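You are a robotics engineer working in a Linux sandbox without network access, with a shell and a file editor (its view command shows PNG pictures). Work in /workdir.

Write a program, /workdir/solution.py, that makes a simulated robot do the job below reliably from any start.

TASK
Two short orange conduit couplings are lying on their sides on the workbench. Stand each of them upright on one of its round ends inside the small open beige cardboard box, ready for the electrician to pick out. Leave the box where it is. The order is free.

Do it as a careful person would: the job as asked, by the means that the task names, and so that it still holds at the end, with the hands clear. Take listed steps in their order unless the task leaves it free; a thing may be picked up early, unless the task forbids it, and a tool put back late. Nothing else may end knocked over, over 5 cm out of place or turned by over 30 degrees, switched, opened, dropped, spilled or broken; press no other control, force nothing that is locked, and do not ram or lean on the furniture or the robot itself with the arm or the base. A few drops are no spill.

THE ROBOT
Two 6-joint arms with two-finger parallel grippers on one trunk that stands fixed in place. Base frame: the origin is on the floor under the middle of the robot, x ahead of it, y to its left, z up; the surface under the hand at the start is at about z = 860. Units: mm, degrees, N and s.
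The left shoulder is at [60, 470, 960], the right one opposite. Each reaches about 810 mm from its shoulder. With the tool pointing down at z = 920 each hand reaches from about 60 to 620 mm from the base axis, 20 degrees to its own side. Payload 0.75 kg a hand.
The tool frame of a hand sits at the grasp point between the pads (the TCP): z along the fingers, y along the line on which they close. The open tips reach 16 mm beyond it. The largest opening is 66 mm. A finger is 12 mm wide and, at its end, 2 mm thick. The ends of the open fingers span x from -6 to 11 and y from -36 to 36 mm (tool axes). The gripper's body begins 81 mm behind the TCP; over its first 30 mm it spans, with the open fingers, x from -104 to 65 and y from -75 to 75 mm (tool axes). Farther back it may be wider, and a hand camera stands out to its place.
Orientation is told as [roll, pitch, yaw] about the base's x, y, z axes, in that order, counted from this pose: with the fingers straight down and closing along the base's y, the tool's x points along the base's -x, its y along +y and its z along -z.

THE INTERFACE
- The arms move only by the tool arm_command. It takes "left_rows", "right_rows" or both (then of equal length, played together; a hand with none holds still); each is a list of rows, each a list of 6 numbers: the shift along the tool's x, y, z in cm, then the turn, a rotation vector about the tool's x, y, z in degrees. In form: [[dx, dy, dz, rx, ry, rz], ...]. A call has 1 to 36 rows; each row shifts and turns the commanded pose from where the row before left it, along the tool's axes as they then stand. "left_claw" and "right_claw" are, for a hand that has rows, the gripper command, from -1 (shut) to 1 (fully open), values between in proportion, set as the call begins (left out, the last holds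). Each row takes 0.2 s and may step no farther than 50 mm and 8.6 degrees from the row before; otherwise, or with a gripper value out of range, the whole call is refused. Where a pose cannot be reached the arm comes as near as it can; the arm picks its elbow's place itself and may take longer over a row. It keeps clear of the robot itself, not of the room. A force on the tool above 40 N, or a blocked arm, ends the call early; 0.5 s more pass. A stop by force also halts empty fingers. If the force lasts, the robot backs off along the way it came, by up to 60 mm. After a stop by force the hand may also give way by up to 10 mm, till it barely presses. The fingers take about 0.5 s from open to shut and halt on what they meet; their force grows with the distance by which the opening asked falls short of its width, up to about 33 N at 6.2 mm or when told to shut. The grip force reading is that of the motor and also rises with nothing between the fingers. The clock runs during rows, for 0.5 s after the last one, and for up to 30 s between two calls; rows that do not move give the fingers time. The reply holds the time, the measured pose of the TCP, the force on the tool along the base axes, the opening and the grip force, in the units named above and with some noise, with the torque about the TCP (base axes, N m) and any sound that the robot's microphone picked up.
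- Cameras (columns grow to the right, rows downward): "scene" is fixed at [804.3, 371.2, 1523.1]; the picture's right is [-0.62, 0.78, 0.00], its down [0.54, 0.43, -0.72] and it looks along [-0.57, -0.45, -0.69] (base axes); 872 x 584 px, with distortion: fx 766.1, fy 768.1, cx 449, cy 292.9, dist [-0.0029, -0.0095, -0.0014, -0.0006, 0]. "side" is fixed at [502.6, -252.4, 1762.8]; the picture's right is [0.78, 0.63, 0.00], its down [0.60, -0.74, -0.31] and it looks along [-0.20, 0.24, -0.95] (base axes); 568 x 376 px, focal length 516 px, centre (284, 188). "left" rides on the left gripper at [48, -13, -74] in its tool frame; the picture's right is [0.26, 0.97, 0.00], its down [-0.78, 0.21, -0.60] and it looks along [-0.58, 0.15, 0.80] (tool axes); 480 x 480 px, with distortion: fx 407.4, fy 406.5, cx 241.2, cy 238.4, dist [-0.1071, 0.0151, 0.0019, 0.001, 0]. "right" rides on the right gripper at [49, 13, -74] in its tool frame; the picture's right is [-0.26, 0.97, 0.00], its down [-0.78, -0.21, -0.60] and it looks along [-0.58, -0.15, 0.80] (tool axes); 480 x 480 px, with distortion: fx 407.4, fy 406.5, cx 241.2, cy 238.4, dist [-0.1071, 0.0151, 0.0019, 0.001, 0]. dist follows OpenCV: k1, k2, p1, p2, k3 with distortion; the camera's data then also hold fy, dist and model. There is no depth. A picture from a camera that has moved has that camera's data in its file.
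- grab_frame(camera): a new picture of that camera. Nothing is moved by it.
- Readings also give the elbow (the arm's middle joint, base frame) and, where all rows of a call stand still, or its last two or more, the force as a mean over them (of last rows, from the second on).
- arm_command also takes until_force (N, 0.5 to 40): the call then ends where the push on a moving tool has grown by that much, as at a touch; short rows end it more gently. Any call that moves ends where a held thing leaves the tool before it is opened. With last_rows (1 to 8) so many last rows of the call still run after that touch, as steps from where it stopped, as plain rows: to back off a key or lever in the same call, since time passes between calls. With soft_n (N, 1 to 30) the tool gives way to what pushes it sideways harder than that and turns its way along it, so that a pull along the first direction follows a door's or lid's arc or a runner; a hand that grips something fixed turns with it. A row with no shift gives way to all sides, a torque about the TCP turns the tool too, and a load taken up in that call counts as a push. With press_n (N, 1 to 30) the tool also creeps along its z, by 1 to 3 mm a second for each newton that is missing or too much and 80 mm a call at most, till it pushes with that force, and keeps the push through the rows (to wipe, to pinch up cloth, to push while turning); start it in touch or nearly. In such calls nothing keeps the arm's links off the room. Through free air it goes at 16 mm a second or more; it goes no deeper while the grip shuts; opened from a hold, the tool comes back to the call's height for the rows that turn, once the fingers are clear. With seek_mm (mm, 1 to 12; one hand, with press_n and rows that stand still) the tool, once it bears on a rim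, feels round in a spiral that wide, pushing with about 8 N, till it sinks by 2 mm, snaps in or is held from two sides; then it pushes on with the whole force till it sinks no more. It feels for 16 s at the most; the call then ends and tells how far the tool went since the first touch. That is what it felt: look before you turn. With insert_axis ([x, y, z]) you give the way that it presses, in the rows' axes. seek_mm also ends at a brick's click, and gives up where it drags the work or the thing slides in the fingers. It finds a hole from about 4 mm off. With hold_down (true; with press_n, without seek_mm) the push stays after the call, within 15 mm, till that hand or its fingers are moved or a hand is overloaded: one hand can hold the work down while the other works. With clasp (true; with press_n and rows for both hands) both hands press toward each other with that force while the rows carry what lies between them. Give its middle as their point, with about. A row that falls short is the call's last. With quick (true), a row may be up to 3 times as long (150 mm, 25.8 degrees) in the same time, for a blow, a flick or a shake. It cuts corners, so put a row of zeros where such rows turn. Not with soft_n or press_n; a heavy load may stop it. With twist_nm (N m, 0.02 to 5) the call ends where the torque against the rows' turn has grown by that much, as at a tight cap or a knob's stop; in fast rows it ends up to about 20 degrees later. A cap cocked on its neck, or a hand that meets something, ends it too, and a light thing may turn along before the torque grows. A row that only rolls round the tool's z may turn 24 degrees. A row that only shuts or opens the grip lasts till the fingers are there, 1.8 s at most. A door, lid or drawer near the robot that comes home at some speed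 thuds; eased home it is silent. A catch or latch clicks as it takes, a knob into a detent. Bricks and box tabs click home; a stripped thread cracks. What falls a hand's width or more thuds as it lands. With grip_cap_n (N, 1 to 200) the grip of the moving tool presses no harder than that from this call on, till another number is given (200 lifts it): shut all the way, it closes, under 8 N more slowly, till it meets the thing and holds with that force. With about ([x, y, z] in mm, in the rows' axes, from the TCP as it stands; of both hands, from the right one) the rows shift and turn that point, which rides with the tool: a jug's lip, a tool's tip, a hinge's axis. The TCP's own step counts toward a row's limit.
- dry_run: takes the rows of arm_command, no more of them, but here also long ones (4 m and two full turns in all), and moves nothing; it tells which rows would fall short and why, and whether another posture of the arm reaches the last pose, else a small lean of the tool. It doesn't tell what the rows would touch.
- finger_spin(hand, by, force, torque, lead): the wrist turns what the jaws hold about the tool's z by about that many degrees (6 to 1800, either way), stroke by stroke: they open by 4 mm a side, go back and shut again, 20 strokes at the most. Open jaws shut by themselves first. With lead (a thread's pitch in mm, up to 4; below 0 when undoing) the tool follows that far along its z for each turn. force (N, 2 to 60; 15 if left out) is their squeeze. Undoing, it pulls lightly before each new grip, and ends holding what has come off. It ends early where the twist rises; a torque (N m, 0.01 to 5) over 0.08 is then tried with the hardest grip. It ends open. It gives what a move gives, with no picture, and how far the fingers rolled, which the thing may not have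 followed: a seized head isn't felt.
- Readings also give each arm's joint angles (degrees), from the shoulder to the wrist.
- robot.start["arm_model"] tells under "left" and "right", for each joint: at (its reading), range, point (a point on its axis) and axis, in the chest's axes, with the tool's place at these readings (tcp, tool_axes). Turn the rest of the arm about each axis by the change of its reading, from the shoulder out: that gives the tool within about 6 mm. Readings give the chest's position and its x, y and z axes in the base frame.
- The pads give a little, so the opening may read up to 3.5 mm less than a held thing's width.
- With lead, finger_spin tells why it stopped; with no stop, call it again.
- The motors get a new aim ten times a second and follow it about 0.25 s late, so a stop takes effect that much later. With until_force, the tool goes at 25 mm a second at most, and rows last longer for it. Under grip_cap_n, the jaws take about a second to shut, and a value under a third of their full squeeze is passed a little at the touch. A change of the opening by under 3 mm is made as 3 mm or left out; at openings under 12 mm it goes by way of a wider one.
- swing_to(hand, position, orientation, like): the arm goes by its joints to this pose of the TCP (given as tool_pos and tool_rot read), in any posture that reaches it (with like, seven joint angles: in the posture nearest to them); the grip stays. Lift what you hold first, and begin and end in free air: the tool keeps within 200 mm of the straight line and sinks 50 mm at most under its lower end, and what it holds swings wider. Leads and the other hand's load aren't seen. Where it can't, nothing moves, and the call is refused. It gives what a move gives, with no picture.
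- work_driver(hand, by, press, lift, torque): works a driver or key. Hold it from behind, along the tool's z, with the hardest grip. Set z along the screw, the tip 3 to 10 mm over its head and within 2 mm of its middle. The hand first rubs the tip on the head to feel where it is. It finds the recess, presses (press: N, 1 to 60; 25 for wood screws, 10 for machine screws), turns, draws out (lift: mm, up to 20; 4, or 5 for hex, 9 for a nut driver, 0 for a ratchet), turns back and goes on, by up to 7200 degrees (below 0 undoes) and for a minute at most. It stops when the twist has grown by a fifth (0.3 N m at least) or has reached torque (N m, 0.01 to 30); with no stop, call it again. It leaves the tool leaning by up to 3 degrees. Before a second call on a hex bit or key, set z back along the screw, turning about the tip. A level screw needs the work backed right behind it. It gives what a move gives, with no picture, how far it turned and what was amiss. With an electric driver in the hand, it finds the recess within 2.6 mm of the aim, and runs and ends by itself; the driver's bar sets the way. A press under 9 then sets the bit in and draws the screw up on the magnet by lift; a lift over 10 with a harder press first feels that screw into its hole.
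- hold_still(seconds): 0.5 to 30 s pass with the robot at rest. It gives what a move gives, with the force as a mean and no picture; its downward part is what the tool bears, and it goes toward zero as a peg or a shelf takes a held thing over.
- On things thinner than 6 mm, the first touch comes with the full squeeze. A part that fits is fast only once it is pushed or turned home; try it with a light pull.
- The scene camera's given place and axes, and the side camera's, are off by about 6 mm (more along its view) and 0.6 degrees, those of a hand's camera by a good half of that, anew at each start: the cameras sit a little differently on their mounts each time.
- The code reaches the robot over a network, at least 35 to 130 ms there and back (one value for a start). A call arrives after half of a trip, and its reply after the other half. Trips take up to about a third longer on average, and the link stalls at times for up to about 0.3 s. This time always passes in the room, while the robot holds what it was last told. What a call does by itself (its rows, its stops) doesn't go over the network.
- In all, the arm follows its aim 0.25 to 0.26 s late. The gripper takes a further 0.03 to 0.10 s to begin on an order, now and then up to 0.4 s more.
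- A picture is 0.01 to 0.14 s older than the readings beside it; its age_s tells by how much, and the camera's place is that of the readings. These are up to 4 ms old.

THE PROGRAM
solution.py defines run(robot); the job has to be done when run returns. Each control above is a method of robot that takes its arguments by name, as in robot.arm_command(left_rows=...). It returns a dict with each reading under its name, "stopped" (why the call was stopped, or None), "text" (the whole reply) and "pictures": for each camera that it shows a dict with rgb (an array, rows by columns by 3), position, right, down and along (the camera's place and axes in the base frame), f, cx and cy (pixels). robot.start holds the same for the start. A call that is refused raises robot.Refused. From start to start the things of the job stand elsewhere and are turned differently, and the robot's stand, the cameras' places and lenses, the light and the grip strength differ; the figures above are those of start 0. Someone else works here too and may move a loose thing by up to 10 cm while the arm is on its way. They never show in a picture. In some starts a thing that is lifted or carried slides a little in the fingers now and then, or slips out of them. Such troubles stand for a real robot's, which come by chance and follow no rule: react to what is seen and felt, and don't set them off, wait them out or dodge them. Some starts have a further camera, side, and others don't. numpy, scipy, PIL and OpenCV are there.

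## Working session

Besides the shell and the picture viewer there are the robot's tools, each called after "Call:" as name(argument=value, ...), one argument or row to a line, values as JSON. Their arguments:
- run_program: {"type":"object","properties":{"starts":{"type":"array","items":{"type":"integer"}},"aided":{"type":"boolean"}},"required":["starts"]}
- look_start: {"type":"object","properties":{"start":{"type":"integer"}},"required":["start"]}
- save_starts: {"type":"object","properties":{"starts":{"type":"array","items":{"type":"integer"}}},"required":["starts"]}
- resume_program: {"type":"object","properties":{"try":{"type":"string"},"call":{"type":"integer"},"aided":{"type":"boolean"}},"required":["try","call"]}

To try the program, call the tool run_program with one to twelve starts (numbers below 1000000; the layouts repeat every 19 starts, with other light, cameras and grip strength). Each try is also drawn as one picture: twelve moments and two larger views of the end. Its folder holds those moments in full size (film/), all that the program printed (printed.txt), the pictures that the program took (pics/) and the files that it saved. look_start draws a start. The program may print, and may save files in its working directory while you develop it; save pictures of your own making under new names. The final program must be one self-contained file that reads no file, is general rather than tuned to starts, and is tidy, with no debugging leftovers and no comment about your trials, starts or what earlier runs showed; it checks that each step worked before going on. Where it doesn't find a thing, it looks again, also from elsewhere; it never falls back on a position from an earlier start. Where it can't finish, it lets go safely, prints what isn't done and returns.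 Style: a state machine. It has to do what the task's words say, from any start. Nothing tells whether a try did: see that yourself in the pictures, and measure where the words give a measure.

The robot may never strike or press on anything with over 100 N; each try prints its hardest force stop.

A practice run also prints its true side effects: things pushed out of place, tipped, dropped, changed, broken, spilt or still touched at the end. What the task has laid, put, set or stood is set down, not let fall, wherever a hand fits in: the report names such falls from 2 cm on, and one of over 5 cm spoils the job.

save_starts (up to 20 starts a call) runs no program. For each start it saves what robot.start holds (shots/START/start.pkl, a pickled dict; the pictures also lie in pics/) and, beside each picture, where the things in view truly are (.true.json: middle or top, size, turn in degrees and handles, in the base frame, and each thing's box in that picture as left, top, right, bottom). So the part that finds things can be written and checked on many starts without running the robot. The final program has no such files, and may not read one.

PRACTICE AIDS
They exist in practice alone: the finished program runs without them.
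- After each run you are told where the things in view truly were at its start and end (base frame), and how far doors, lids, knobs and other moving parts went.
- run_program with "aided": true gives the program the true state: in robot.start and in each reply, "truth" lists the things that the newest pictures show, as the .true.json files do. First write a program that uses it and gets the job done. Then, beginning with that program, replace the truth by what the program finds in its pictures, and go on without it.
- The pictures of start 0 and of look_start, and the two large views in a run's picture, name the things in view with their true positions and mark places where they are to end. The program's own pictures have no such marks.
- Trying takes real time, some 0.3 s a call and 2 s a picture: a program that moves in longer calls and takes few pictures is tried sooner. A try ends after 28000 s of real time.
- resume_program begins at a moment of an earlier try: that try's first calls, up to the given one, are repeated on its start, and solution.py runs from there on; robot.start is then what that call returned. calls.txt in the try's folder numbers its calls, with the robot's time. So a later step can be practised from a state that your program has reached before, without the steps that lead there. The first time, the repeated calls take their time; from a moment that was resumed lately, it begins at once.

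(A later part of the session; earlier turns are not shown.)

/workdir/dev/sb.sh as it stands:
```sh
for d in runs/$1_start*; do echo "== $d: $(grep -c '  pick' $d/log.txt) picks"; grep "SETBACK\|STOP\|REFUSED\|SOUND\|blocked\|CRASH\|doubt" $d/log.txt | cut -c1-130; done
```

View /workdir/pics/m.png

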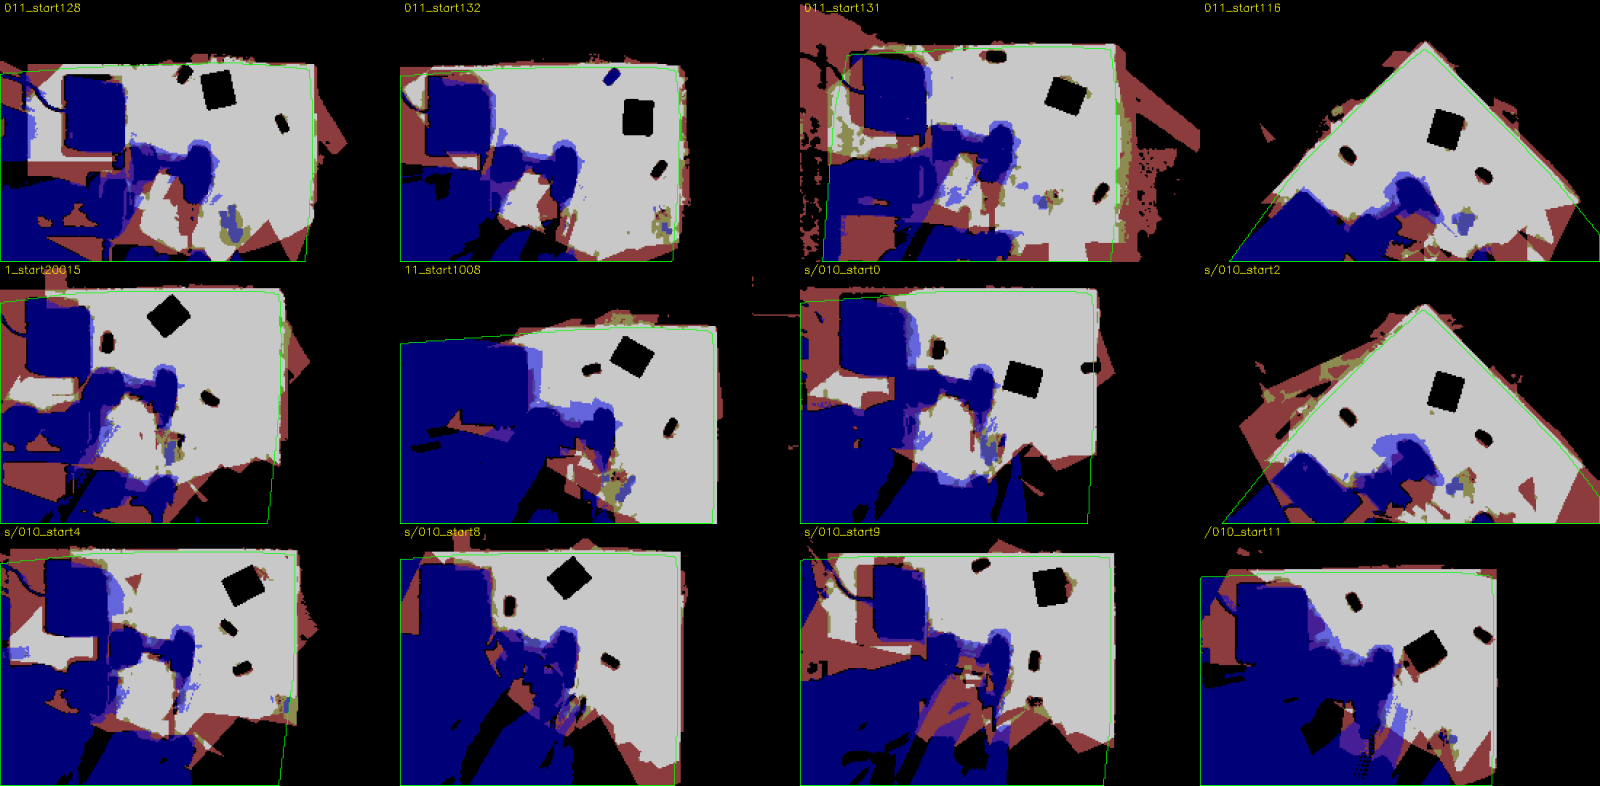

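Call:
run_program(
  starts=[190,229,268,307,346,385,424,463,502,541,580,619],
)

```text
start 190: the program ran to its end; ended at 265 s after 152 calls; force stops 0; side effects: none; picture: runs/012_start190/film.png
truly, at the start (base frame, mm): conduit coupling middle [423.0, -236.0, 873.0], turned -9.0 degrees; small open box middle [502.0, -5.0, 885.0], turned -106.0 degrees; conduit coupling middle [469.0, 181.0, 873.0], turned 95.0 degrees; cordless drill middle [527.0, -174.0, 891.0], turned 0.0 degrees; cordless drill direction switch middle [520.0, -75.0, 896.0], turned to 0.0 degrees (shut 0.0, open 40.0); battery charger middle [400.0, -390.0, 889.0], turned -180.0 degrees; battery pack middle [524.0, -285.0, 891.0], turned 0.0 degrees; cordless drill trigger middle [558.0, -170.0, 891.0], slid to -0.0 (shut 0.0, open 7.0); pack one charge check button middle [579.0, -286.0, 879.0], slid to -0.0 (shut 0.0, open 4.0); cordless drill chuck middle [615.0, -120.0, 891.0], turned to 0.0 degrees (shut 0.0, open 360.0); battery charger plug middle [325.0, -588.0, 1020.0], turned -180.0 degrees; battery charger cord middle [348.0, -542.0, 894.0]; brad nailer middle [650.0, -419.0, 891.0], turned 0.0 degrees; glue block middle [670.0, -75.0, 875.0], turned 0.0 degrees
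truly, at the end (base frame, mm): conduit coupling middle [489.0, 9.0, 886.0], turned 17.0 degrees; small open box middle [500.0, -2.0, 885.0], turned -108.0 degrees; conduit coupling middle [509.0, -20.0, 886.0], turned -23.0 degrees; battery charger plug middle [325.0, -588.0, 1020.0], turned -180.0 degrees; battery charger cord middle [348.0, -542.0, 894.0]; battery charger middle [400.0, -390.0, 889.0], turned -180.0 degrees; battery pack middle [524.0, -285.0, 891.0], turned 0.0 degrees; pack one charge check button middle [579.0, -286.0, 879.0], slid to -0.0 (shut 0.0, open 4.0); cordless drill middle [527.0, -174.0, 891.0], turned 0.0 degrees; battery pack middle [624.0, -515.0, 891.0], turned 0.0 degrees; brad nailer middle [650.0, -419.0, 891.0], turned 0.0 degrees; cordless drill trigger middle [558.0, -170.0, 891.0], slid to -0.0 (shut 0.0, open 7.0)
truly, parts that move: cordless drill direction switch turns from 0 (shut) to 40 (open) degrees: 0 at the start, 0 to 0 on the way, 0 at the end; cordless drill trigger slides from 0 (shut) to 7 (open) mm: -0 at the start, -0 to -0 on the way, -0 at the end; pack one charge check button slides from 0 (shut) to 4 (open) mm: -0 at the start, -0 to -0 on the way, -0 at the end; cordless drill chuck turns from 0 (shut) to 360 (open) degrees: 0 at the start, 0 to 0 on the way, 0 at the end; impact driver direction switch turns from 0 (shut) to 40 (open) degrees: 0 at the start, 0 to 0 on the way, 0 at the end; brad nailer trigger slides from 0 (shut) to 7 (open) mm: -0 at the start, -0 to -0 on the way, -0 at the end; nailer safety nose slides from 0 (shut) to 6 (open) mm: -0 at the start, -0 to -0 on the way, -0 at the end; impact driver trigger slides from 0 (shut) to 7 (open) mm: -0 at the start, -0 to -0 on the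 way, -0 at the end
Both couplings stand upright in the box.

start 229: the program ran to its end; ended at 304 s after 170 calls; force stops 0; side effects: none; picture: runs/012_start229/film.png
truly, at the start (base frame, mm): conduit coupling middle [470.0, -98.0, 873.0], turned 105.0 degrees; small open box middle [436.0, 14.0, 885.0], turned 60.0 degrees; conduit coupling middle [628.0, 116.0, 873.0], turned 150.0 degrees; battery charger middle [500.0, -340.0, 889.0], turned -180.0 degrees; cordless drill middle [627.0, -124.0, 891.0], turned 0.0 degrees; battery pack middle [624.0, -235.0, 891.0], turned 0.0 degrees; cordless drill direction switch middle [620.0, -25.0, 896.0], turned to 0.0 degrees (shut 0.0, open 40.0); battery charger plug middle [425.0, -538.0, 1020.0], turned -180.0 degrees; cordless drill trigger middle [658.0, -120.0, 891.0], slid to -0.0 (shut 0.0, open 7.0); battery charger cord middle [448.0, -492.0, 894.0]; pack one charge check button middle [679.0, -236.0, 879.0], slid to -0.0 (shut 0.0, open 4.0)
truly, at the end (base frame, mm): conduit coupling middle [427.0, 28.0, 886.0], turned -7.0 degrees; small open box middle [436.0, 14.0, 885.0], turned 59.0 degrees; conduit coupling middle [445.0, 1.0, 886.0], turned -45.0 degrees; battery charger plug middle [425.0, -538.0, 1020.0], turned -180.0 degrees; battery charger cord middle [448.0, -492.0, 894.0]; battery charger middle [500.0, -340.0, 889.0], turned -180.0 degrees
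truly, parts that move: cordless drill direction switch turns from 0 (shut) to 40 (open) degrees: 0 at the start, 0 to 0 on the way, 0 at the end; cordless drill trigger slides from 0 (shut) to 7 (open) mm: -0 at the start, -0 to -0 on the way, -0 at the end; pack one charge check button slides from 0 (shut) to 4 (open) mm: -0 at the start, -0 to -0 on the way, -0 at the end; cordless drill chuck turns from 0 (shut) to 360 (open) degrees: 0 at the start, 0 to 0 on the way, 0 at the end; brad nailer trigger slides from 0 (shut) to 7 (open) mm: -0 at the start, -0 to -0 on the way, -0 at the end; nailer safety nose slides from 0 (shut) to 6 (open) mm: -0 at the start, -0 to -0 on the way, -0 at the end; pack three charge check button slides from 0 (shut) to 4 (open) mm: -0 at the start, -0 to -0 on the way, -0 at the end; impact driver direction switch turns from 0 (shut) to 40 (open) degrees: 0 at the start, 0 to 0 on the way, 0 at the end
Both couplings stand upright in the box.

start 268: the program ran to its end; ended at 299 s after 163 calls; force stops 0; side effects: none; picture: runs/012_start268/film.png
truly, at the start (base frame, mm): conduit coupling middle [602.0, -209.0, 873.0], turned 45.0 degrees; small open box middle [532.0, 61.0, 885.0], turned 164.0 degrees; conduit coupling middle [656.0, 166.0, 873.0], turned 51.0 degrees; cordless drill direction switch middle [668.0, -4.0, 896.0], turned to 0.0 degrees (shut 0.0, open 40.0)
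truly, at the end (base frame, mm): conduit coupling middle [519.0, 66.0, 886.0], turned -32.0 degrees; small open box middle [532.0, 61.0, 885.0], turned 164.0 degrees; conduit coupling middle [543.0, 42.0, 886.0], turned 5.0 degrees
truly, parts that move: cordless drill direction switch turns from 0 (shut) to 40 (open) degrees: 0 at the start, 0 to 0 on the way, 0 at the end; cordless drill chuck turns from 0 (shut) to 360 (open) degrees: 0 at the start, 0 to 0 on the way, 0 at the end; cordless drill trigger slides from 0 (shut) to 7 (open) mm: -0 at the start, -0 to -0 on the way, -0 at the end; impact driver direction switch turns from 0 (shut) to 40 (open) degrees: 0 at the start, 0 to 0 on the way, 0 at the end; pack one charge check button slides from 0 (shut) to 4 (open) mm: -0 at the start, -0 to -0 on the way, -0 at the end; brad nailer trigger slides from 0 (shut) to 7 (open) mm: -0 at the start, -0 to -0 on the way, -0 at the end; impact driver chuck turns from 0 (shut) to 360 (open) degrees: 0 at the start, 0 to 0 on the way, 0 at the end; impact driver trigger slides from 0 (shut) to 7 (open) mm: -0 at the start, -0 to -0 on the way, -0 at the end
Both couplings stand upright in the box.

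start 307: the program ran to its end; ended at 243 s after 124 calls; force stops 0; side effects: none; picture: runs/012_start307/film.png
truly, at the start (base frame, mm): conduit coupling middle [329.0, -170.0, 873.0], turned 9.0 degrees; small open box middle [515.0, 28.0, 885.0], turned 99.0 degrees; conduit coupling middle [501.0, 170.0, 873.0], turned -79.0 degrees; cordless drill direction switch middle [570.0, -75.0, 896.0], turned to 0.0 degrees (shut 0.0, open 40.0); cordless drill middle [577.0, -174.0, 891.0], turned 0.0 degrees; battery charger middle [450.0, -390.0, 889.0], turned -180.0 degrees; cordless drill trigger middle [608.0, -170.0, 891.0], slid to -0.0 (shut 0.0, open 7.0); battery pack middle [574.0, -285.0, 891.0], turned 0.0 degrees; glue block middle [659.0, 50.0, 875.0], turned 0.0 degrees
truly, at the end (base frame, mm): conduit coupling middle [516.0, 42.0, 886.0], turned -93.0 degrees; small open box middle [517.0, 28.0, 885.0], turned 97.0 degrees; conduit coupling middle [537.0, 12.0, 886.0], turned 139.0 degrees; battery charger cord middle [398.0, -542.0, 894.0]; battery charger middle [450.0, -390.0, 889.0], turned -180.0 degrees; battery pack middle [574.0, -285.0, 891.0], turned 0.0 degrees
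truly, parts that move: cordless drill direction switch turns from 0 (shut) to 40 (open) degrees: 0 at the start, 0 to 0 on the way, 0 at the end; cordless drill trigger slides from 0 (shut) to 7 (open) mm: -0 at the start, -0 to -0 on the way, -0 at the end; cordless drill chuck turns from 0 (shut) to 360 (open) degrees: 0 at the start, 0 to 0 on the way, 0 at the end; brad nailer trigger slides from 0 (shut) to 7 (open) mm: -0 at the start, -0 to -0 on the way, -0 at the end; glue stick slides from 0 (shut) to 50 (open) mm: 0 at the start, 0 to 0 on the way, 0 at the end; impact driver direction switch turns from 0 (shut) to 40 (open) degrees: 0 at the start, 0 to 0 on the way, 0 at the end; impact driver trigger slides from 0 (shut) to 7 (open) mm: -0 at the start, -0 to -0 on the way, -0 at the end; impact driver chuck turns from 0 (shut) to 360 (open) degrees: 0 at the start, 0 to 0 on the way, 0 at the end
Both couplings stand upright in the box.

start 346: the program ran to its end; ended at 265 s after 147 calls; force stops 0; side effects: none; picture: runs/012_start346/film.png
truly, at the start (base frame, mm): conduit coupling middle [468.0, 7.0, 873.0], turned -130.0 degrees; small open box middle [353.0, 48.0, 885.0], turned -62.0 degrees; conduit coupling middle [578.0, 43.0, 873.0], turned -65.0 degrees; cordless drill direction switch middle [520.0, -75.0, 896.0], turned to 0.0 degrees (shut 0.0, open 40.0); cordless drill middle [527.0, -174.0, 891.0], turned 0.0 degrees; cordless drill trigger middle [558.0, -170.0, 891.0], slid to -0.0 (shut 0.0, open 7.0); battery pack middle [524.0, -285.0, 891.0], turned 0.0 degrees; battery charger middle [400.0, -390.0, 889.0], turned -180.0 degrees; cordless drill chuck middle [615.0, -120.0, 891.0], turned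 to 0.0 degrees (shut 0.0, open 360.0); pack one charge check button middle [579.0, -286.0, 879.0], slid to -0.0 (shut 0.0, open 4.0)
truly, at the end (base frame, mm): conduit coupling middle [363.0, 28.0, 886.0], turned -177.0 degrees; small open box middle [353.0, 48.0, 885.0], turned -62.0 degrees; conduit coupling middle [346.0, 61.0, 886.0], turned -156.0 degrees; battery charger plug middle [325.0, -588.0, 1020.0], turned -180.0 degrees; battery charger middle [400.0, -390.0, 889.0], turned -180.0 degrees; battery charger cord middle [348.0, -542.0, 894.0]; battery pack middle [524.0, -285.0, 891.0], turned 0.0 degrees; pack one charge check button middle [579.0, -286.0, 879.0], slid to -0.0 (shut 0.0, open 4.0); cordless drill middle [527.0, -174.0, 891.0], turned 0.0 degrees; cordless drill trigger middle [558.0, -170.0, 891.0], slid to -0.0 (shut 0.0, open 7.0); brad nailer middle [650.0, -419.0, 891.0], turned 0.0 degrees; battery pack middle [624.0, -515.0, 891.0], turned 0.0 degrees
truly, parts that move: cordless drill direction switch turns from 0 (shut) to 40 (open) degrees: 0 at the start, 0 to 0 on the way, 0 at the end; cordless drill trigger slides from 0 (shut) to 7 (open) mm: -0 at the start, -0 to -0 on the way, -0 at the end; cordless drill chuck turns from 0 (shut) to 360 (open) degrees: 0 at the start, 0 to 0 on the way, 0 at the end; pack one charge check button slides from 0 (shut) to 4 (open) mm: -0 at the start, -0 to -0 on the way, -0 at the end; impact driver direction switch turns from 0 (shut) to 40 (open) degrees: 0 at the start, 0 to 0 on the way, 0 at the end; brad nailer trigger slides from 0 (shut) to 7 (open) mm: -0 at the start, -0 to -0 on the way, -0 at the end; nailer safety nose slides from 0 (shut) to 6 (open) mm: -0 at the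 start, -0 to -0 on the way, -0 at the end; impact driver trigger slides from 0 (shut) to 7 (open) mm: -0 at the start, -0 to -0 on the way, -0 at the end
Both couplings stand upright in the box.

start 385: the program ran to its end; ended at 261 s after 149 calls; force stops 0; side effects: none; picture: runs/012_start385/film.png
truly, at the start (base frame, mm): conduit coupling middle [377.0, -86.0, 873.0], turned -89.0 degrees; small open box middle [380.0, 36.0, 885.0], turned -160.0 degrees; conduit coupling middle [500.0, 153.0, 873.0], turned -105.0 degrees; cordless drill direction switch middle [520.0, -75.0, 896.0], turned to 0.0 degrees (shut 0.0, open 40.0); cordless drill middle [527.0, -174.0, 891.0], turned 0.0 degrees; cordless drill trigger middle [558.0, -170.0, 891.0], slid to -0.0 (shut 0.0, open 7.0); battery pack middle [524.0, -285.0, 891.0], turned 0.0 degrees; battery charger middle [400.0, -390.0, 889.0], turned -180.0 degrees; cordless drill chuck middle [615.0, -120.0, 891.0], turned to 0.0 degrees (shut 0.0, open 360.0)
truly, at the end (base frame, mm): conduit coupling middle [398.0, 35.0, 886.0], turned -161.0 degrees; small open box middle [380.0, 36.0, 885.0], turned -160.0 degrees; conduit coupling middle [365.0, 30.0, 886.0], turned 40.0 degrees; battery charger middle [400.0, -390.0, 889.0], turned -180.0 degrees; battery charger cord middle [348.0, -542.0, 894.0]; battery pack middle [524.0, -285.0, 891.0], turned 0.0 degrees; cordless drill middle [527.0, -174.0, 891.0], turned 0.0 degrees; cordless drill trigger middle [558.0, -170.0, 891.0], slid to -0.0 (shut 0.0, open 7.0); brad nailer middle [650.0, -419.0, 891.0], turned 0.0 degrees
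truly, parts that move: cordless drill direction switch turns from 0 (shut) to 40 (open) degrees: 0 at the start, 0 to 0 on the way, 0 at the end; cordless drill trigger slides from 0 (shut) to 7 (open) mm: -0 at the start, -0 to -0 on the way, -0 at the end; cordless drill chuck turns from 0 (shut) to 360 (open) degrees: 0 at the start, 0 to 0 on the way, 0 at the end; impact driver direction switch turns from 0 (shut) to 40 (open) degrees: 0 at the start, 0 to 0 on the way, 0 at the end; pack one charge check button slides from 0 (shut) to 4 (open) mm: -0 at the start, -0 to -0 on the way, -0 at the end; brad nailer trigger slides from 0 (shut) to 7 (open) mm: -0 at the start, -0 to -0 on the way, -0 at the end; nailer safety nose slides from 0 (shut) to 6 (open) mm: -0 at the start, -0 to -0 on the way, -0 at the end
Both couplings stand upright in the box.

start 424: the program ran to its end; ended at 371 s after 210 calls; force stops 0; side effects: none; picture: runs/012_start424/film.png
truly, at the start (base frame, mm): conduit coupling middle [318.0, -122.0, 873.0], turned 146.0 degrees; small open box middle [327.0, 40.0, 885.0], turned 155.0 degrees; conduit coupling middle [675.0, 92.0, 873.0], turned 70.0 degrees; cordless drill direction switch middle [520.0, -125.0, 896.0], turned to 0.0 degrees (shut 0.0, open 40.0); cordless drill middle [527.0, -224.0, 891.0], turned 0.0 degrees; cordless drill trigger middle [558.0, -220.0, 891.0], slid to -0.0 (shut 0.0, open 7.0); battery pack middle [524.0, -335.0, 891.0], turned 0.0 degrees; cordless drill chuck middle [615.0, -170.0, 891.0], turned to 0.0 degrees (shut 0.0, open 360.0); battery charger middle [400.0, -440.0, 889.0], turned -180.0 degrees
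truly, at the end (base frame, mm): conduit coupling middle [308.0, 31.0, 886.0], turned 93.0 degrees; small open box middle [327.0, 40.0, 885.0], turned 155.0 degrees; conduit coupling middle [339.0, 33.0, 886.0], turned -160.0 degrees; battery charger middle [400.0, -440.0, 889.0], turned -180.0 degrees; battery charger cord middle [348.0, -592.0, 894.0]; battery pack middle [524.0, -335.0, 891.0], turned 0.0 degrees; cordless drill middle [527.0, -224.0, 891.0], turned 0.0 degrees; cordless drill trigger middle [558.0, -220.0, 891.0], slid to -0.0 (shut 0.0, open 7.0); cordless drill direction switch middle [520.0, -125.0, 896.0], turned to 0.0 degrees (shut 0.0, open 40.0); brad nailer middle [650.0, -469.0, 891.0], turned 0.0 degrees
truly, parts that move: cordless drill direction switch turns from 0 (shut) to 40 (open) degrees: 0 at the start, 0 to 0 on the way, 0 at the end; cordless drill trigger slides from 0 (shut) to 7 (open) mm: -0 at the start, -0 to -0 on the way, -0 at the end; cordless drill chuck turns from 0 (shut) to 360 (open) degrees: 0 at the start, 0 to 0 on the way, 0 at the end; impact driver direction switch turns from 0 (shut) to 40 (open) degrees: 0 at the start, 0 to 0 on the way, 0 at the end; brad nailer trigger slides from 0 (shut) to 7 (open) mm: -0 at the start, -0 to -0 on the way, -0 at the end; nailer safety nose slides from 0 (shut) to 6 (open) mm: -0 at the start, -0 to -0 on the way, -0 at the end; impact driver chuck turns from 0 (shut) to 360 (open) degrees: 0 at the start, 0 to 0 on the way, 0 at the end; impact driver trigger slides from 0 (shut) to 7 (open) mm: -0 at the start, -0 to -0 on the way, -0 at the end
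Both couplings stand upright in the box.

start 463: the program ran to its end; ended at 232 s after 135 calls; force stops 0; side effects: none; picture: runs/012_start463/film.png
truly, at the start (base frame, mm): conduit coupling middle [374.0, -56.0, 873.0], turned -84.0 degrees; small open box middle [500.0, 194.0, 885.0], turned -173.0 degrees; conduit coupling middle [608.0, 226.0, 873.0], turned 124.0 degrees; cordless drill direction switch middle [570.0, -25.0, 896.0], turned to 0.0 degrees (shut 0.0, open 40.0); cordless drill middle [577.0, -124.0, 891.0], turned 0.0 degrees; cordless drill trigger middle [608.0, -120.0, 891.0], slid to -0.0 (shut 0.0, open 7.0); battery pack middle [574.0, -235.0, 891.0], turned 0.0 degrees; battery charger middle [450.0, -340.0, 889.0], turned -180.0 degrees; cordless drill chuck middle [665.0, -70.0, 891.0], turned to 0.0 degrees (shut 0.0, open 360.0)
truly, at the end (base frame, mm): conduit coupling middle [478.0, 191.0, 886.0], turned 3.0 degrees; small open box middle [500.0, 194.0, 885.0], turned -173.0 degrees; conduit coupling middle [516.0, 187.0, 886.0], turned -30.0 degrees; battery charger plug middle [375.0, -538.0, 1020.0], turned -180.0 degrees; battery charger cord middle [398.0, -492.0, 894.0]; battery charger middle [450.0, -340.0, 889.0], turned -180.0 degrees; battery pack middle [574.0, -235.0, 891.0], turned 0.0 degrees
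truly, parts that move: cordless drill direction switch turns from 0 (shut) to 40 (open) degrees: 0 at the start, 0 to 0 on the way, 0 at the end; cordless drill trigger slides from 0 (shut) to 7 (open) mm: -0 at the start, -0 to -0 on the way, -0 at the end; cordless drill chuck turns from 0 (shut) to 360 (open) degrees: 0 at the start, 0 to 0 on the way, 0 at the end; impact driver direction switch turns from 0 (shut) to 40 (open) degrees: 0 at the start, 0 to 0 on the way, 0 at the end; pack one charge check button slides from 0 (shut) to 4 (open) mm: -0 at the start, -0 to -0 on the way, -0 at the end; brad nailer trigger slides from 0 (shut) to 7 (open) mm: -0 at the start, -0 to -0 on the way, -0 at the end; nailer safety nose slides from 0 (shut) to 6 (open) mm: -0 at the start, -0 to -0 on the way, -0 at the end
Both couplings stand upright in the box.

start 502: the program ran to its end; ended at 470 s after 263 calls; force stops 0; side effects: none; picture: runs/012_start502/film.png
truly, at the start (base frame, mm): conduit coupling middle [404.0, -325.0, 873.0], turned -4.0 degrees; small open box middle [329.0, -160.0, 885.0], turned 130.0 degrees; conduit coupling middle [553.0, -47.0, 873.0], turned 57.0 degrees; battery charger middle [400.0, -440.0, 889.0], turned -180.0 degrees; battery charger plug middle [325.0, -638.0, 1020.0], turned -180.0 degrees; battery pack middle [524.0, -335.0, 891.0], turned 0.0 degrees; battery charger cord middle [348.0, -592.0, 894.0]; cordless drill middle [527.0, -224.0, 891.0], turned 0.0 degrees; pack one charge check button middle [579.0, -336.0, 879.0], slid to -0.0 (shut 0.0, open 4.0); cordless drill trigger middle [558.0, -220.0, 891.0], slid to -0.0 (shut 0.0, open 7.0); cordless drill direction switch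 middle [520.0, -125.0, 896.0], turned to 0.0 degrees (shut 0.0, open 40.0); brad nailer middle [650.0, -469.0, 891.0], turned 0.0 degrees; brad nailer trigger middle [658.0, -450.0, 891.0], slid to -0.0 (shut 0.0, open 7.0); cordless drill chuck middle [615.0, -170.0, 891.0], turned to 0.0 degrees (shut 0.0, open 360.0); battery pack middle [624.0, -565.0, 891.0], turned 0.0 degrees
truly, at the end (base frame, mm): conduit coupling middle [314.0, -143.0, 886.0], turned -137.0 degrees; small open box middle [329.0, -160.0, 885.0], turned 130.0 degrees; conduit coupling middle [339.0, -170.0, 886.0], turned 36.0 degrees; battery charger plug middle [325.0, -638.0, 1020.0], turned -180.0 degrees; battery charger middle [400.0, -440.0, 889.0], turned -180.0 degrees; battery charger cord middle [348.0, -592.0, 894.0]; battery pack middle [524.0, -335.0, 891.0], turned 0.0 degrees; cordless drill middle [527.0, -224.0, 891.0], turned 0.0 degrees; pack one charge check button middle [579.0, -336.0, 879.0], slid to -0.0 (shut 0.0, open 4.0); cordless drill trigger middle [558.0, -220.0, 891.0], slid to -0.0 (shut 0.0, open 7.0); cordless drill direction switch middle [520.0, -125.0, 896.0], turned to 0.0 degrees (shut 0.0, open 40.0)
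truly, parts that move: pack one charge check button slides from 0 (shut) to 4 (open) mm: -0 at the start, -0 to -0 on the way, -0 at the end; cordless drill trigger slides from 0 (shut) to 7 (open) mm: -0 at the start, -0 to -0 on the way, -0 at the end; cordless drill direction switch turns from 0 (shut) to 40 (open) degrees: 0 at the start, 0 to 0 on the way, 0 at the end; brad nailer trigger slides from 0 (shut) to 7 (open) mm: -0 at the start, -0 to -0 on the way, -0 at the end; cordless drill chuck turns from 0 (shut) to 360 (open) degrees: 0 at the start, 0 to 0 on the way, 0 at the end; impact driver direction switch turns from 0 (shut) to 40 (open) degrees: 0 at the start, 0 to 0 on the way, 0 at the end; nailer safety nose slides from 0 (shut) to 6 (open) mm: -0 at the start, -0 to -0 on the way, -0 at the end; impact driver trigger slides from 0 (shut) to 7 (open) mm: -0 at the start, -0 to -0 on the way, -0 at the end
Both couplings stand upright in the box.

start 541: the program ran to its end; ended at 232 s after 136 calls; force stops 0; side effects: none; picture: runs/012_start541/film.png
truly, at the start (base frame, mm): conduit coupling middle [288.0, -123.0, 873.0], turned 113.0 degrees; small open box middle [349.0, 69.0, 885.0], turned 10.0 degrees; conduit coupling middle [549.0, 24.0, 873.0], turned -7.0 degrees; battery charger middle [400.0, -340.0, 889.0], turned -180.0 degrees; cordless drill middle [527.0, -124.0, 891.0], turned 0.0 degrees; battery pack middle [524.0, -235.0, 891.0], turned 0.0 degrees; cordless drill direction switch middle [520.0, -25.0, 896.0], turned to 0.0 degrees (shut 0.0, open 40.0); cordless drill trigger middle [558.0, -120.0, 891.0], slid to -0.0 (shut 0.0, open 7.0); pack one charge check button middle [579.0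, -236.0, 879.0], slid to -0.0 (shut 0.0, open 4.0); battery charger plug middle [325.0, -538.0, 1020.0], turned -180.0 degrees; cordless drill chuck middle [615.0, -70.0, 891.0], turned to 0.0 degrees (shut 0.0, open 360.0); battery charger cord middle [348.0, -492.0, 894.0]; brad nailer middle [650.0, -369.0, 891.0], turned 0.0 degrees; brad nailer trigger middle [658.0, -350.0, 891.0], slid to -0.0 (shut 0.0, open 7.0)
truly, at the end (base frame, mm): conduit coupling middle [363.0, 86.0, 886.0], turned -54.0 degrees; small open box middle [350.0, 69.0, 885.0], turned 10.0 degrees; conduit coupling middle [335.0, 66.0, 886.0], turned 122.0 degrees; battery charger plug middle [325.0, -538.0, 1020.0], turned -180.0 degrees; battery charger cord middle [348.0, -492.0, 894.0]; battery charger middle [400.0, -340.0, 889.0], turned -180.0 degrees; battery pack middle [524.0, -235.0, 891.0], turned 0.0 degrees; pack one charge check button middle [579.0, -236.0, 879.0], slid to -0.0 (shut 0.0, open 4.0); battery pack middle [624.0, -465.0, 891.0], turned 0.0 degrees
truly, parts that move: cordless drill direction switch turns from 0 (shut) to 40 (open) degrees: 0 at the start, 0 to 0 on the way, 0 at the end; cordless drill trigger slides from 0 (shut) to 7 (open) mm: -0 at the start, -0 to -0 on the way, -0 at the end; pack one charge check button slides from 0 (shut) to 4 (open) mm: -0 at the start, -0 to -0 on the way, -0 at the end; cordless drill chuck turns from 0 (shut) to 360 (open) degrees: 0 at the start, 0 to 0 on the way, 0 at the end; brad nailer trigger slides from 0 (shut) to 7 (open) mm: -0 at the start, -0 to -0 on the way, -0 at the end; impact driver direction switch turns from 0 (shut) to 40 (open) degrees: 0 at the start, 0 to 0 on the way, 0 at the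 end; nailer safety nose slides from 0 (shut) to 6 (open) mm: -0 at the start, -0 to -0 on the way, -0 at the end; impact driver trigger slides from 0 (shut) to 7 (open) mm: -0 at the start, -0 to -0 on the way, -0 at the end
Both couplings stand upright in the box.

start 580: the program ran to its end; ended at 225 s after 122 calls; force stops 0; side effects: none; picture: runs/012_start580/film.png
truly, at the start (base frame, mm): conduit coupling middle [284.0, -138.0, 873.0], turned -90.0 degrees; small open box middle [346.0, -10.0, 885.0], turned 95.0 degrees; conduit coupling middle [462.0, 133.0, 873.0], turned 128.0 degrees; cordless drill direction switch middle [520.0, -125.0, 896.0], turned to 0.0 degrees (shut 0.0, open 40.0); cordless drill middle [527.0, -224.0, 891.0], turned 0.0 degrees; cordless drill trigger middle [558.0, -220.0, 891.0], slid to -0.0 (shut 0.0, open 7.0); battery pack middle [524.0, -335.0, 891.0], turned 0.0 degrees; cordless drill chuck middle [615.0, -170.0, 891.0], turned to 0.0 degrees (shut 0.0, open 360.0); battery charger middle [400.0, -440.0, 889.0], turned -180.0 degrees
truly, at the end (base frame, mm): conduit coupling middle [359.0, 4.0, 886.0], turned -109.0 degrees; small open box middle [346.0, -10.0, 885.0], turned 95.0 degrees; conduit coupling middle [339.0, -27.0, 886.0], turned 168.0 degrees; battery charger middle [400.0, -440.0, 889.0], turned -180.0 degrees; battery charger cord middle [348.0, -592.0, 894.0]; battery pack middle [524.0, -335.0, 891.0], turned 0.0 degrees; cordless drill middle [527.0, -224.0, 891.0], turned 0.0 degrees; cordless drill trigger middle [558.0, -220.0, 891.0], slid to -0.0 (shut 0.0, open 7.0); cordless drill direction switch middle [520.0, -125.0, 896.0], turned to 0.0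 degrees (shut 0.0, open 40.0); brad nailer middle [650.0, -469.0, 891.0], turned 0.0 degrees
truly, parts that move: cordless drill direction switch turns from 0 (shut) to 40 (open) degrees: 0 at the start, 0 to 0 on the way, 0 at the end; cordless drill trigger slides from 0 (shut) to 7 (open) mm: -0 at the start, -0 to -0 on the way, -0 at the end; cordless drill chuck turns from 0 (shut) to 360 (open) degrees: 0 at the start, 0 to 0 on the way, 0 at the end; impact driver direction switch turns from 0 (shut) to 40 (open) degrees: 0 at the start, 0 to 0 on the way, 0 at the end
Both couplings stand upright in the box.

start 619: the program ran to its end; ended at 274 s after 155 calls; force stops 0; side effects: none; picture: runs/012_start619/film.png
truly, at the start (base frame, mm): conduit coupling middle [395.0, -196.0, 873.0], turned 30.0 degrees; small open box middle [531.0, 1.0, 885.0], turned -58.0 degrees; conduit coupling middle [485.0, 155.0, 873.0], turned 54.0 degrees; battery charger middle [450.0, -390.0, 889.0], turned -180.0 degrees; cordless drill middle [577.0, -174.0, 891.0], turned 0.0 degrees; cordless drill direction switch middle [570.0, -75.0, 896.0], turned to 0.0 degrees (shut 0.0, open 40.0); battery pack middle [574.0, -285.0, 891.0], turned 0.0 degrees; cordless drill trigger middle [608.0, -170.0, 891.0], slid to -0.0 (shut 0.0, open 7.0); cordless drill chuck middle [665.0, -120.0, 891.0], turned to 0.0 degrees (shut 0.0, open 360.0); battery charger plug middle [375.0, -588.0, 1020.0], turned -180.0 degrees; battery charger cord middle [398.0, -542.0, 894.0]
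truly, at the end (base frame, mm): conduit coupling middle [523.0, -12.0, 886.0], turned -113.0 degrees; small open box middle [531.0, 1.0, 885.0], turned -58.0 degrees; conduit coupling middle [535.0, 22.0, 886.0], turned -104.0 degrees; battery charger plug middle [375.0, -588.0, 1020.0], turned -180.0 degrees; battery charger cord middle [398.0, -542.0, 894.0]; battery charger middle [450.0, -390.0, 889.0], turned -180.0 degrees; battery pack middle [574.0, -285.0, 891.0], turned 0.0 degrees
truly, parts that move: cordless drill direction switch turns from 0 (shut) to 40 (open) degrees: 0 at the start, 0 to 0 on the way, 0 at the end; cordless drill trigger slides from 0 (shut) to 7 (open) mm: -0 at the start, -0 to -0 on the way, -0 at the end; cordless drill chuck turns from 0 (shut) to 360 (open) degrees: 0 at the start, 0 to 0 on the way, 0 at the end; impact driver direction switch turns from 0 (shut) to 40 (open) degrees: 0 at the start, 0 to 0 on the way, 0 at the end; pack one charge check button slides from 0 (shut) to 4 (open) mm: -0 at the start, -0 to -0 on the way, -0 at the end; brad nailer trigger slides from 0 (shut) to 7 (open) mm: -0 at the start, -0 to -0 on the way, -0 at the end
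Both couplings stand upright in the box.
```

```bash
cd /workdir && cp solution.py backup_012_dev.py && cp -r src src_012 && bash dev/sb.sh 012; ls runs/012_start190 runs/012_start190/film
```

```text
== runs/012_start190: 3 picks
== runs/012_start229: 5 picks
[250#135] SETBACK things were moved
[265#145]   doubt False
== runs/012_start268: 4 picks
== runs/012_start307: 3 picks
== runs/012_start346: 4 picks
== runs/012_start385: 4 picks
== runs/012_start424: 4 picks
[294#159] SETBACK a coupling slid in the fingers
[305#164] SETBACK a coupling slid in the fingers
[315#169] SETBACK a coupling slid in the fingers
[319#173] SETBACK a coupling slid in the fingers
[322#177] SETBACK a coupling slid in the fingers
[333#182] SETBACK a coupling slid in the fingers
[343#187] SETBACK a coupling slid in the fingers
[347#191] SETBACK a coupling slid in the fingers
[349#195] SETBACK a coupling slid in the fingers
== runs/012_start463: 3 picks
== runs/012_start502: 6 picks
[184#94] SETBACK things were moved
[248#127] SETBACK a coupling slid in the fingers
== runs/012_start541: 3 picks
== runs/012_start580: 3 picks
== runs/012_start619: 4 picks
runs/012_start190:
calls.txt
film
film.png
forces.txt
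log.txt
map.png
meta.pkl
pics
printed.txt
solution.py
world.pkl

runs/012_start190/film:
00_0s.png
01_14s.png
02_39s.png
03_63s.png
04_89s.png
05_117s.png
06_142s.png
07_164s.png
08_189s.png
09_215s.png
10_246s.png
11_265s.png
```

View /workdir/runs/012_start502/film.png

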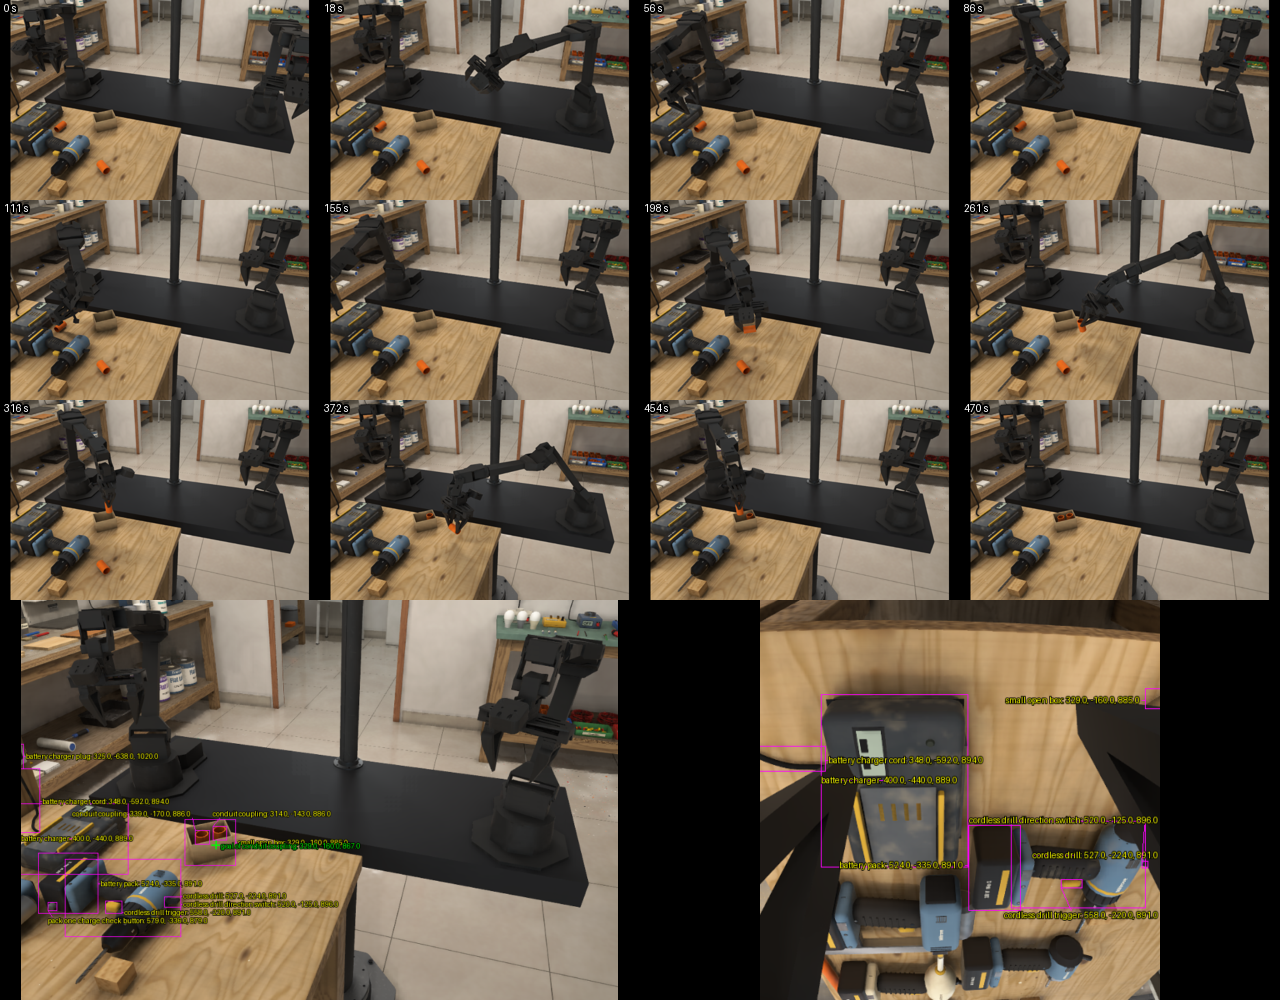

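```bash
cd /workdir && grep -v "settle \|seen\|  fit" runs/012_start424/log.txt | awk -F'[#\\]]' '$2>=138 && $2<=205' | grep -v "gone?\|    box" | cut -c1-200
```

```text
[255#140]     mouth C(307.5 29.3 886.5|0.00 0.00 1.00) 0.0 [ 0 98 97  0 80]
[255#140]     mouth C(454.9 65.2 882.5|0.00 0.00 1.00) 0.0 [ 0  0  0 97 96]
[255#140]   observe 5 B(326.4 37.0 155.3) C(307.5 29.3 886.5|0.00 0.00 1.00) C(454.9 65.2 882.5|0.00 0.00 1.00) 2
[255#140] STATE choose 
[255#140]   pick left -20 stand[455.  65.] tilt 20 op 46 cl [28 98 34 89] c 1.3 q [ 44.  32.  75.   6.  55. 155.]
[255#140] STATE reach 
[273#145] STATE take 
[280#152]    low [ 1.1 -0.1  1. ]
[283#153]   gripped 26.0 C(-2.8 0.9 23.4|0.34 0.00 -0.94)
[285#154] STATE carry 
[285#155]     free C(-2.7 0.0 23.2|0.35 -0.00 -0.94) False False
[285#155]   held 26.0 C(-2.8 0.0 23.4|0.34 0.00 -0.94) C(-2.7 0.0 23.4|0.34 -0.00 -0.94) C(456.3 65.1 921.5|0.01 -0.00 1.00) 
[285#155]   place left -20 box[-15.  -8.] tilt 20 op 34 cl [33 99  2  7] c 0.4 q [ 66.  36.  69. -23.  77. -84.]
[294#157] STATE aim 
[294#158]     free C(0.6 0.0 15.0|0.32 -0.00 -0.95) True False
[294#158]   held 26.0 C(-2.7 0.0 23.4|0.34 -0.00 -0.94) C(1.1 -0.0 13.7|0.34 -0.00 -0.94) C(343.2 37.1 960.0|-0.00 0.01 1.00) 
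[294#159] SETBACK a coupling slid in the fingers
[294#159] STATE carry 
[294#160]     free C(3.8 -0.0 6.1|0.32 -0.00 -0.95) True False
[294#160]   held 26.0 C(1.1 -0.0 13.7|0.34 -0.00 -0.94) C(4.0 -0.0 5.4|0.34 -0.00 -0.94) C(343.2 37.1 968.8|-0.00 0.01 1.00) 
[294#160]   place left -20 stand[432. -20.] tilt 20 op 46 cl [10 79 12 51] c 1.5 q [ 51.  45.  56.   7.  61. 153.]
[305#162] STATE aim 
[305#163]     free C(-2.3 0.0 22.7|0.34 -0.00 -0.94) True False
[305#163]   held 26.0 C(4.0 -0.0 5.4|0.34 -0.00 -0.94) C(-2.3 0.0 22.7|0.34 -0.00 -0.94) C(432.7 -19.9 908.5|-0.00 0.00 1.00) 
[305#164] SETBACK a coupling slid in the fingers
[305#164] STATE carry 
[305#165]     free C(-2.6 0.0 23.1|0.34 -0.00 -0.94) False False
[305#165]   held 26.0 C(-2.3 0.0 22.7|0.34 -0.00 -0.94) C(-2.4 0.0 22.7|0.34 -0.00 -0.94) C(432.7 -19.9 908.5|-0.00 0.00 1.00) 
[305#165]   place left -20 box[-15.  -8.] tilt 20 op 34 cl [33 99  2  6] c 0.4 q [ 66.  36.  69. -23.  77. -84.]
[315#167] STATE aim 
[315#168]     free C(1.9 0.0 11.7|0.31 -0.00 -0.95) True False
[315#168]   held 25.8 C(-2.4 0.0 22.7|0.34 -0.00 -0.94) C(2.5 -0.0 10.0|0.34 -0.00 -0.94) C(342.6 39.4 961.4|0.00 0.00 1.00) 
[315#169] SETBACK a coupling slid in the fingers
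[315#169] STATE carry 
[315#170]     free C(1.8 0.0 3.8|0.17 -0.00 -0.99) False True
[315#170]   held 25.8 C(2.5 -0.0 10.0|0.34 -0.00 -0.94) C(-0.8 0.0 8.2|0.12 -0.00 -0.99) C(339.3 37.9 962.0|-0.20 -0.09 0.97) 
[315#170]   place left -7 stand[420.  40.] tilt 7 op 46 cl [14 99 17 56] c 1.5 q [  52.   42.   58.   -6.   74. -152.]
[319#171] STATE aim 
[319#172]     free C(-1.9 -0.0 22.0|0.34 -0.00 -0.94) True True
[319#172]   held 25.8 C(-0.8 0.0 8.2|0.12 -0.00 -0.99) C(-1.9 -0.0 22.0|0.34 -0.00 -0.94) C(419.3 39.9 913.2|0.20 -0.09 0.97) 
[319#173] SETBACK a coupling slid in the fingers
[319#173] STATE carry 
[319#174]     free C(-2.1 -0.0 22.2|0.34 -0.00 -0.94) False False
[319#174]   held 25.8 C(-1.9 -0.0 22.0|0.34 -0.00 -0.94) C(-2.0 -0.0 22.0|0.34 -0.00 -0.94) C(419.3 39.9 913.2|0.20 -0.09 0.97) 
[319#174]   place left -20 box[-15.  -8.] tilt 20 op 34 cl [32 99  2  9] c 0.4 q [ 66.  33.  74. -24.  72. -93.]
[322#175] STATE aim 
[322#176]     free C(3.5 0.0 5.3|0.27 -0.00 -0.96) True False
[322#176]   held 25.8 C(-2.0 -0.0 22.0|0.34 -0.00 -0.94) C(4.5 -0.0 4.3|0.34 -0.00 -0.94) C(344.2 36.3 964.3|0.00 0.00 1.00) 
[322#177] SETBACK a coupling slid in the fingers
[322#177] STATE carry 
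[322#178]     free C(6.2 0.0 -2.9|0.27 -0.00 -0.96) False False
[322#178]   held 25.8 C(4.5 -0.0 4.3|0.34 -0.00 -0.94) C(4.5 -0.0 4.3|0.34 -0.00 -0.94) C(344.1 36.2 964.3|0.00 0.00 1.00) 
[322#178]   place left -20 stand[456.  16.] tilt 20 op 46 cl [ 9 78 17 69] c 1.5 q [ 46.  42.  61.   8.  60. 147.]
[333#180] STATE aim 
[333#181]     free C(-2.1 0.0 22.6|0.34 -0.00 -0.94) True False
[333#181]   held 25.8 C(4.5 -0.0 4.3|0.34 -0.00 -0.94) C(-2.1 0.0 22.7|0.34 -0.00 -0.94) C(455.9 14.9 907.9|-0.00 0.01 1.00) 
[333#182] SETBACK a coupling slid in the fingers
[333#182] STATE carry 
[333#183]     free C(-2.3 0.0 23.1|0.34 -0.00 -0.94) False False
[333#183]   held 25.8 C(-2.1 0.0 22.7|0.34 -0.00 -0.94) C(-2.2 0.0 22.7|0.34 -0.00 -0.94) C(455.9 14.9 907.9|-0.00 0.01 1.00) 
[333#183]   place left -20 box[-15.  -8.] tilt 20 op 34 cl [33 99  2  6] c 0.4 q [ 66.  36.  69. -23.  77. -84.]
[343#185] STATE aim 
[343#186]     free C(-2.1 0.0 13.9|0.14 -0.00 -0.99) True True
[343#186]   held 25.8 C(-2.2 0.0 22.7|0.34 -0.00 -0.94) C(-2.1 0.0 13.9|0.14 -0.00 -0.99) C(338.3 38.5 953.9|-0.18 -0.09 0.98) 
[343#187] SETBACK a coupling slid in the fingers
[343#187] STATE carry 
[343#188]     free C(-2.1 0.0 10.6|0.09 -0.00 -1.00) False False
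[343#188]   held 25.8 C(-2.1 0.0 13.9|0.14 -0.00 -0.99) C(-2.6 0.0 13.6|0.14 -0.00 -0.99) C(337.7 38.2 954.1|-0.18 -0.09 0.98) 
[343#188]   place left -8 box[-22.   0.] tilt 8 op 35 cl [24 99  0  8] c 1.2 q [  59.   34.   71.   -8.   69. -144.]
[347#189] STATE aim 
[347#190]     free C(-0.3 0.0 14.2|0.26 0.00 -0.97) False True
[347#190]   held 25.5 C(-2.6 0.0 13.6|0.14 -0.00 -0.99) C(-0.5 0.0 14.8|0.26 0.00 -0.96) C(348.2 26.4 943.9|0.12 -0.06 0.99) 
[347#191] SETBACK a coupling slid in the fingers
[347#191] STATE carry 
[347#192]     free C(-0.5 -0.0 15.3|0.27 0.00 -0.96) False False
[347#192]   held 25.5 C(-0.5 0.0 14.8|0.26 0.00 -0.96) C(-0.5 0.0 14.8|0.27 0.00 -0.96) C(348.2 26.4 943.9|0.12 -0.06 0.99) 
[347#192]   place left -15 stand[420.  40.] tilt 15 op 46 cl [21 99 16 56] c 1.5 q [  54.   37.   68.  -14.   64. -137.]
[349#193] STATE aim 
[349#194]     free C(-4.8 -0.0 26.6|0.31 -0.00 -0.95) True False
[349#194]   held 25.5 C(-0.5 0.0 14.8|0.27 0.00 -0.96) C(-6.2 0.0 29.5|0.27 -0.00 -0.96) C(416.8 40.5 910.9|0.01 0.00 1.00) 
[349#195] SETBACK a coupling slid in the fingers
[349#195] STATE carry 
[349#196]     free C(-5.3 0.0 27.5|0.30 -0.00 -0.95) False False
[349#196]   held 25.5 C(-6.2 0.0 29.5|0.27 -0.00 -0.96) C(-6.2 0.0 29.4|0.28 -0.00 -0.96) C(416.8 40.5 910.9|0.02 -0.00 1.00) 
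[349#196]   place left -16 box[-15.   0.] tilt 16 op 39 cl [40 99  4  6] c 0.3 q [  61.   26.   83.  -11.   57. -150.]
[352#197] STATE aim 
[352#198]     free C(-3.7 0.0 25.3|0.28 -0.00 -0.96) False False
[352#198]   held 25.5 C(-6.2 0.0 29.4|0.28 -0.00 -0.96) C(-5.5 0.0 29.7|0.27 0.00 -0.96) C(340.5 31.0 947.1|-0.00 0.01 1.00) 
[352#199] STATE set_down 
[357#203]    low [-0.3 -0.5  0.9]
[357#203]   down 
[361#205] STATE locate 
```

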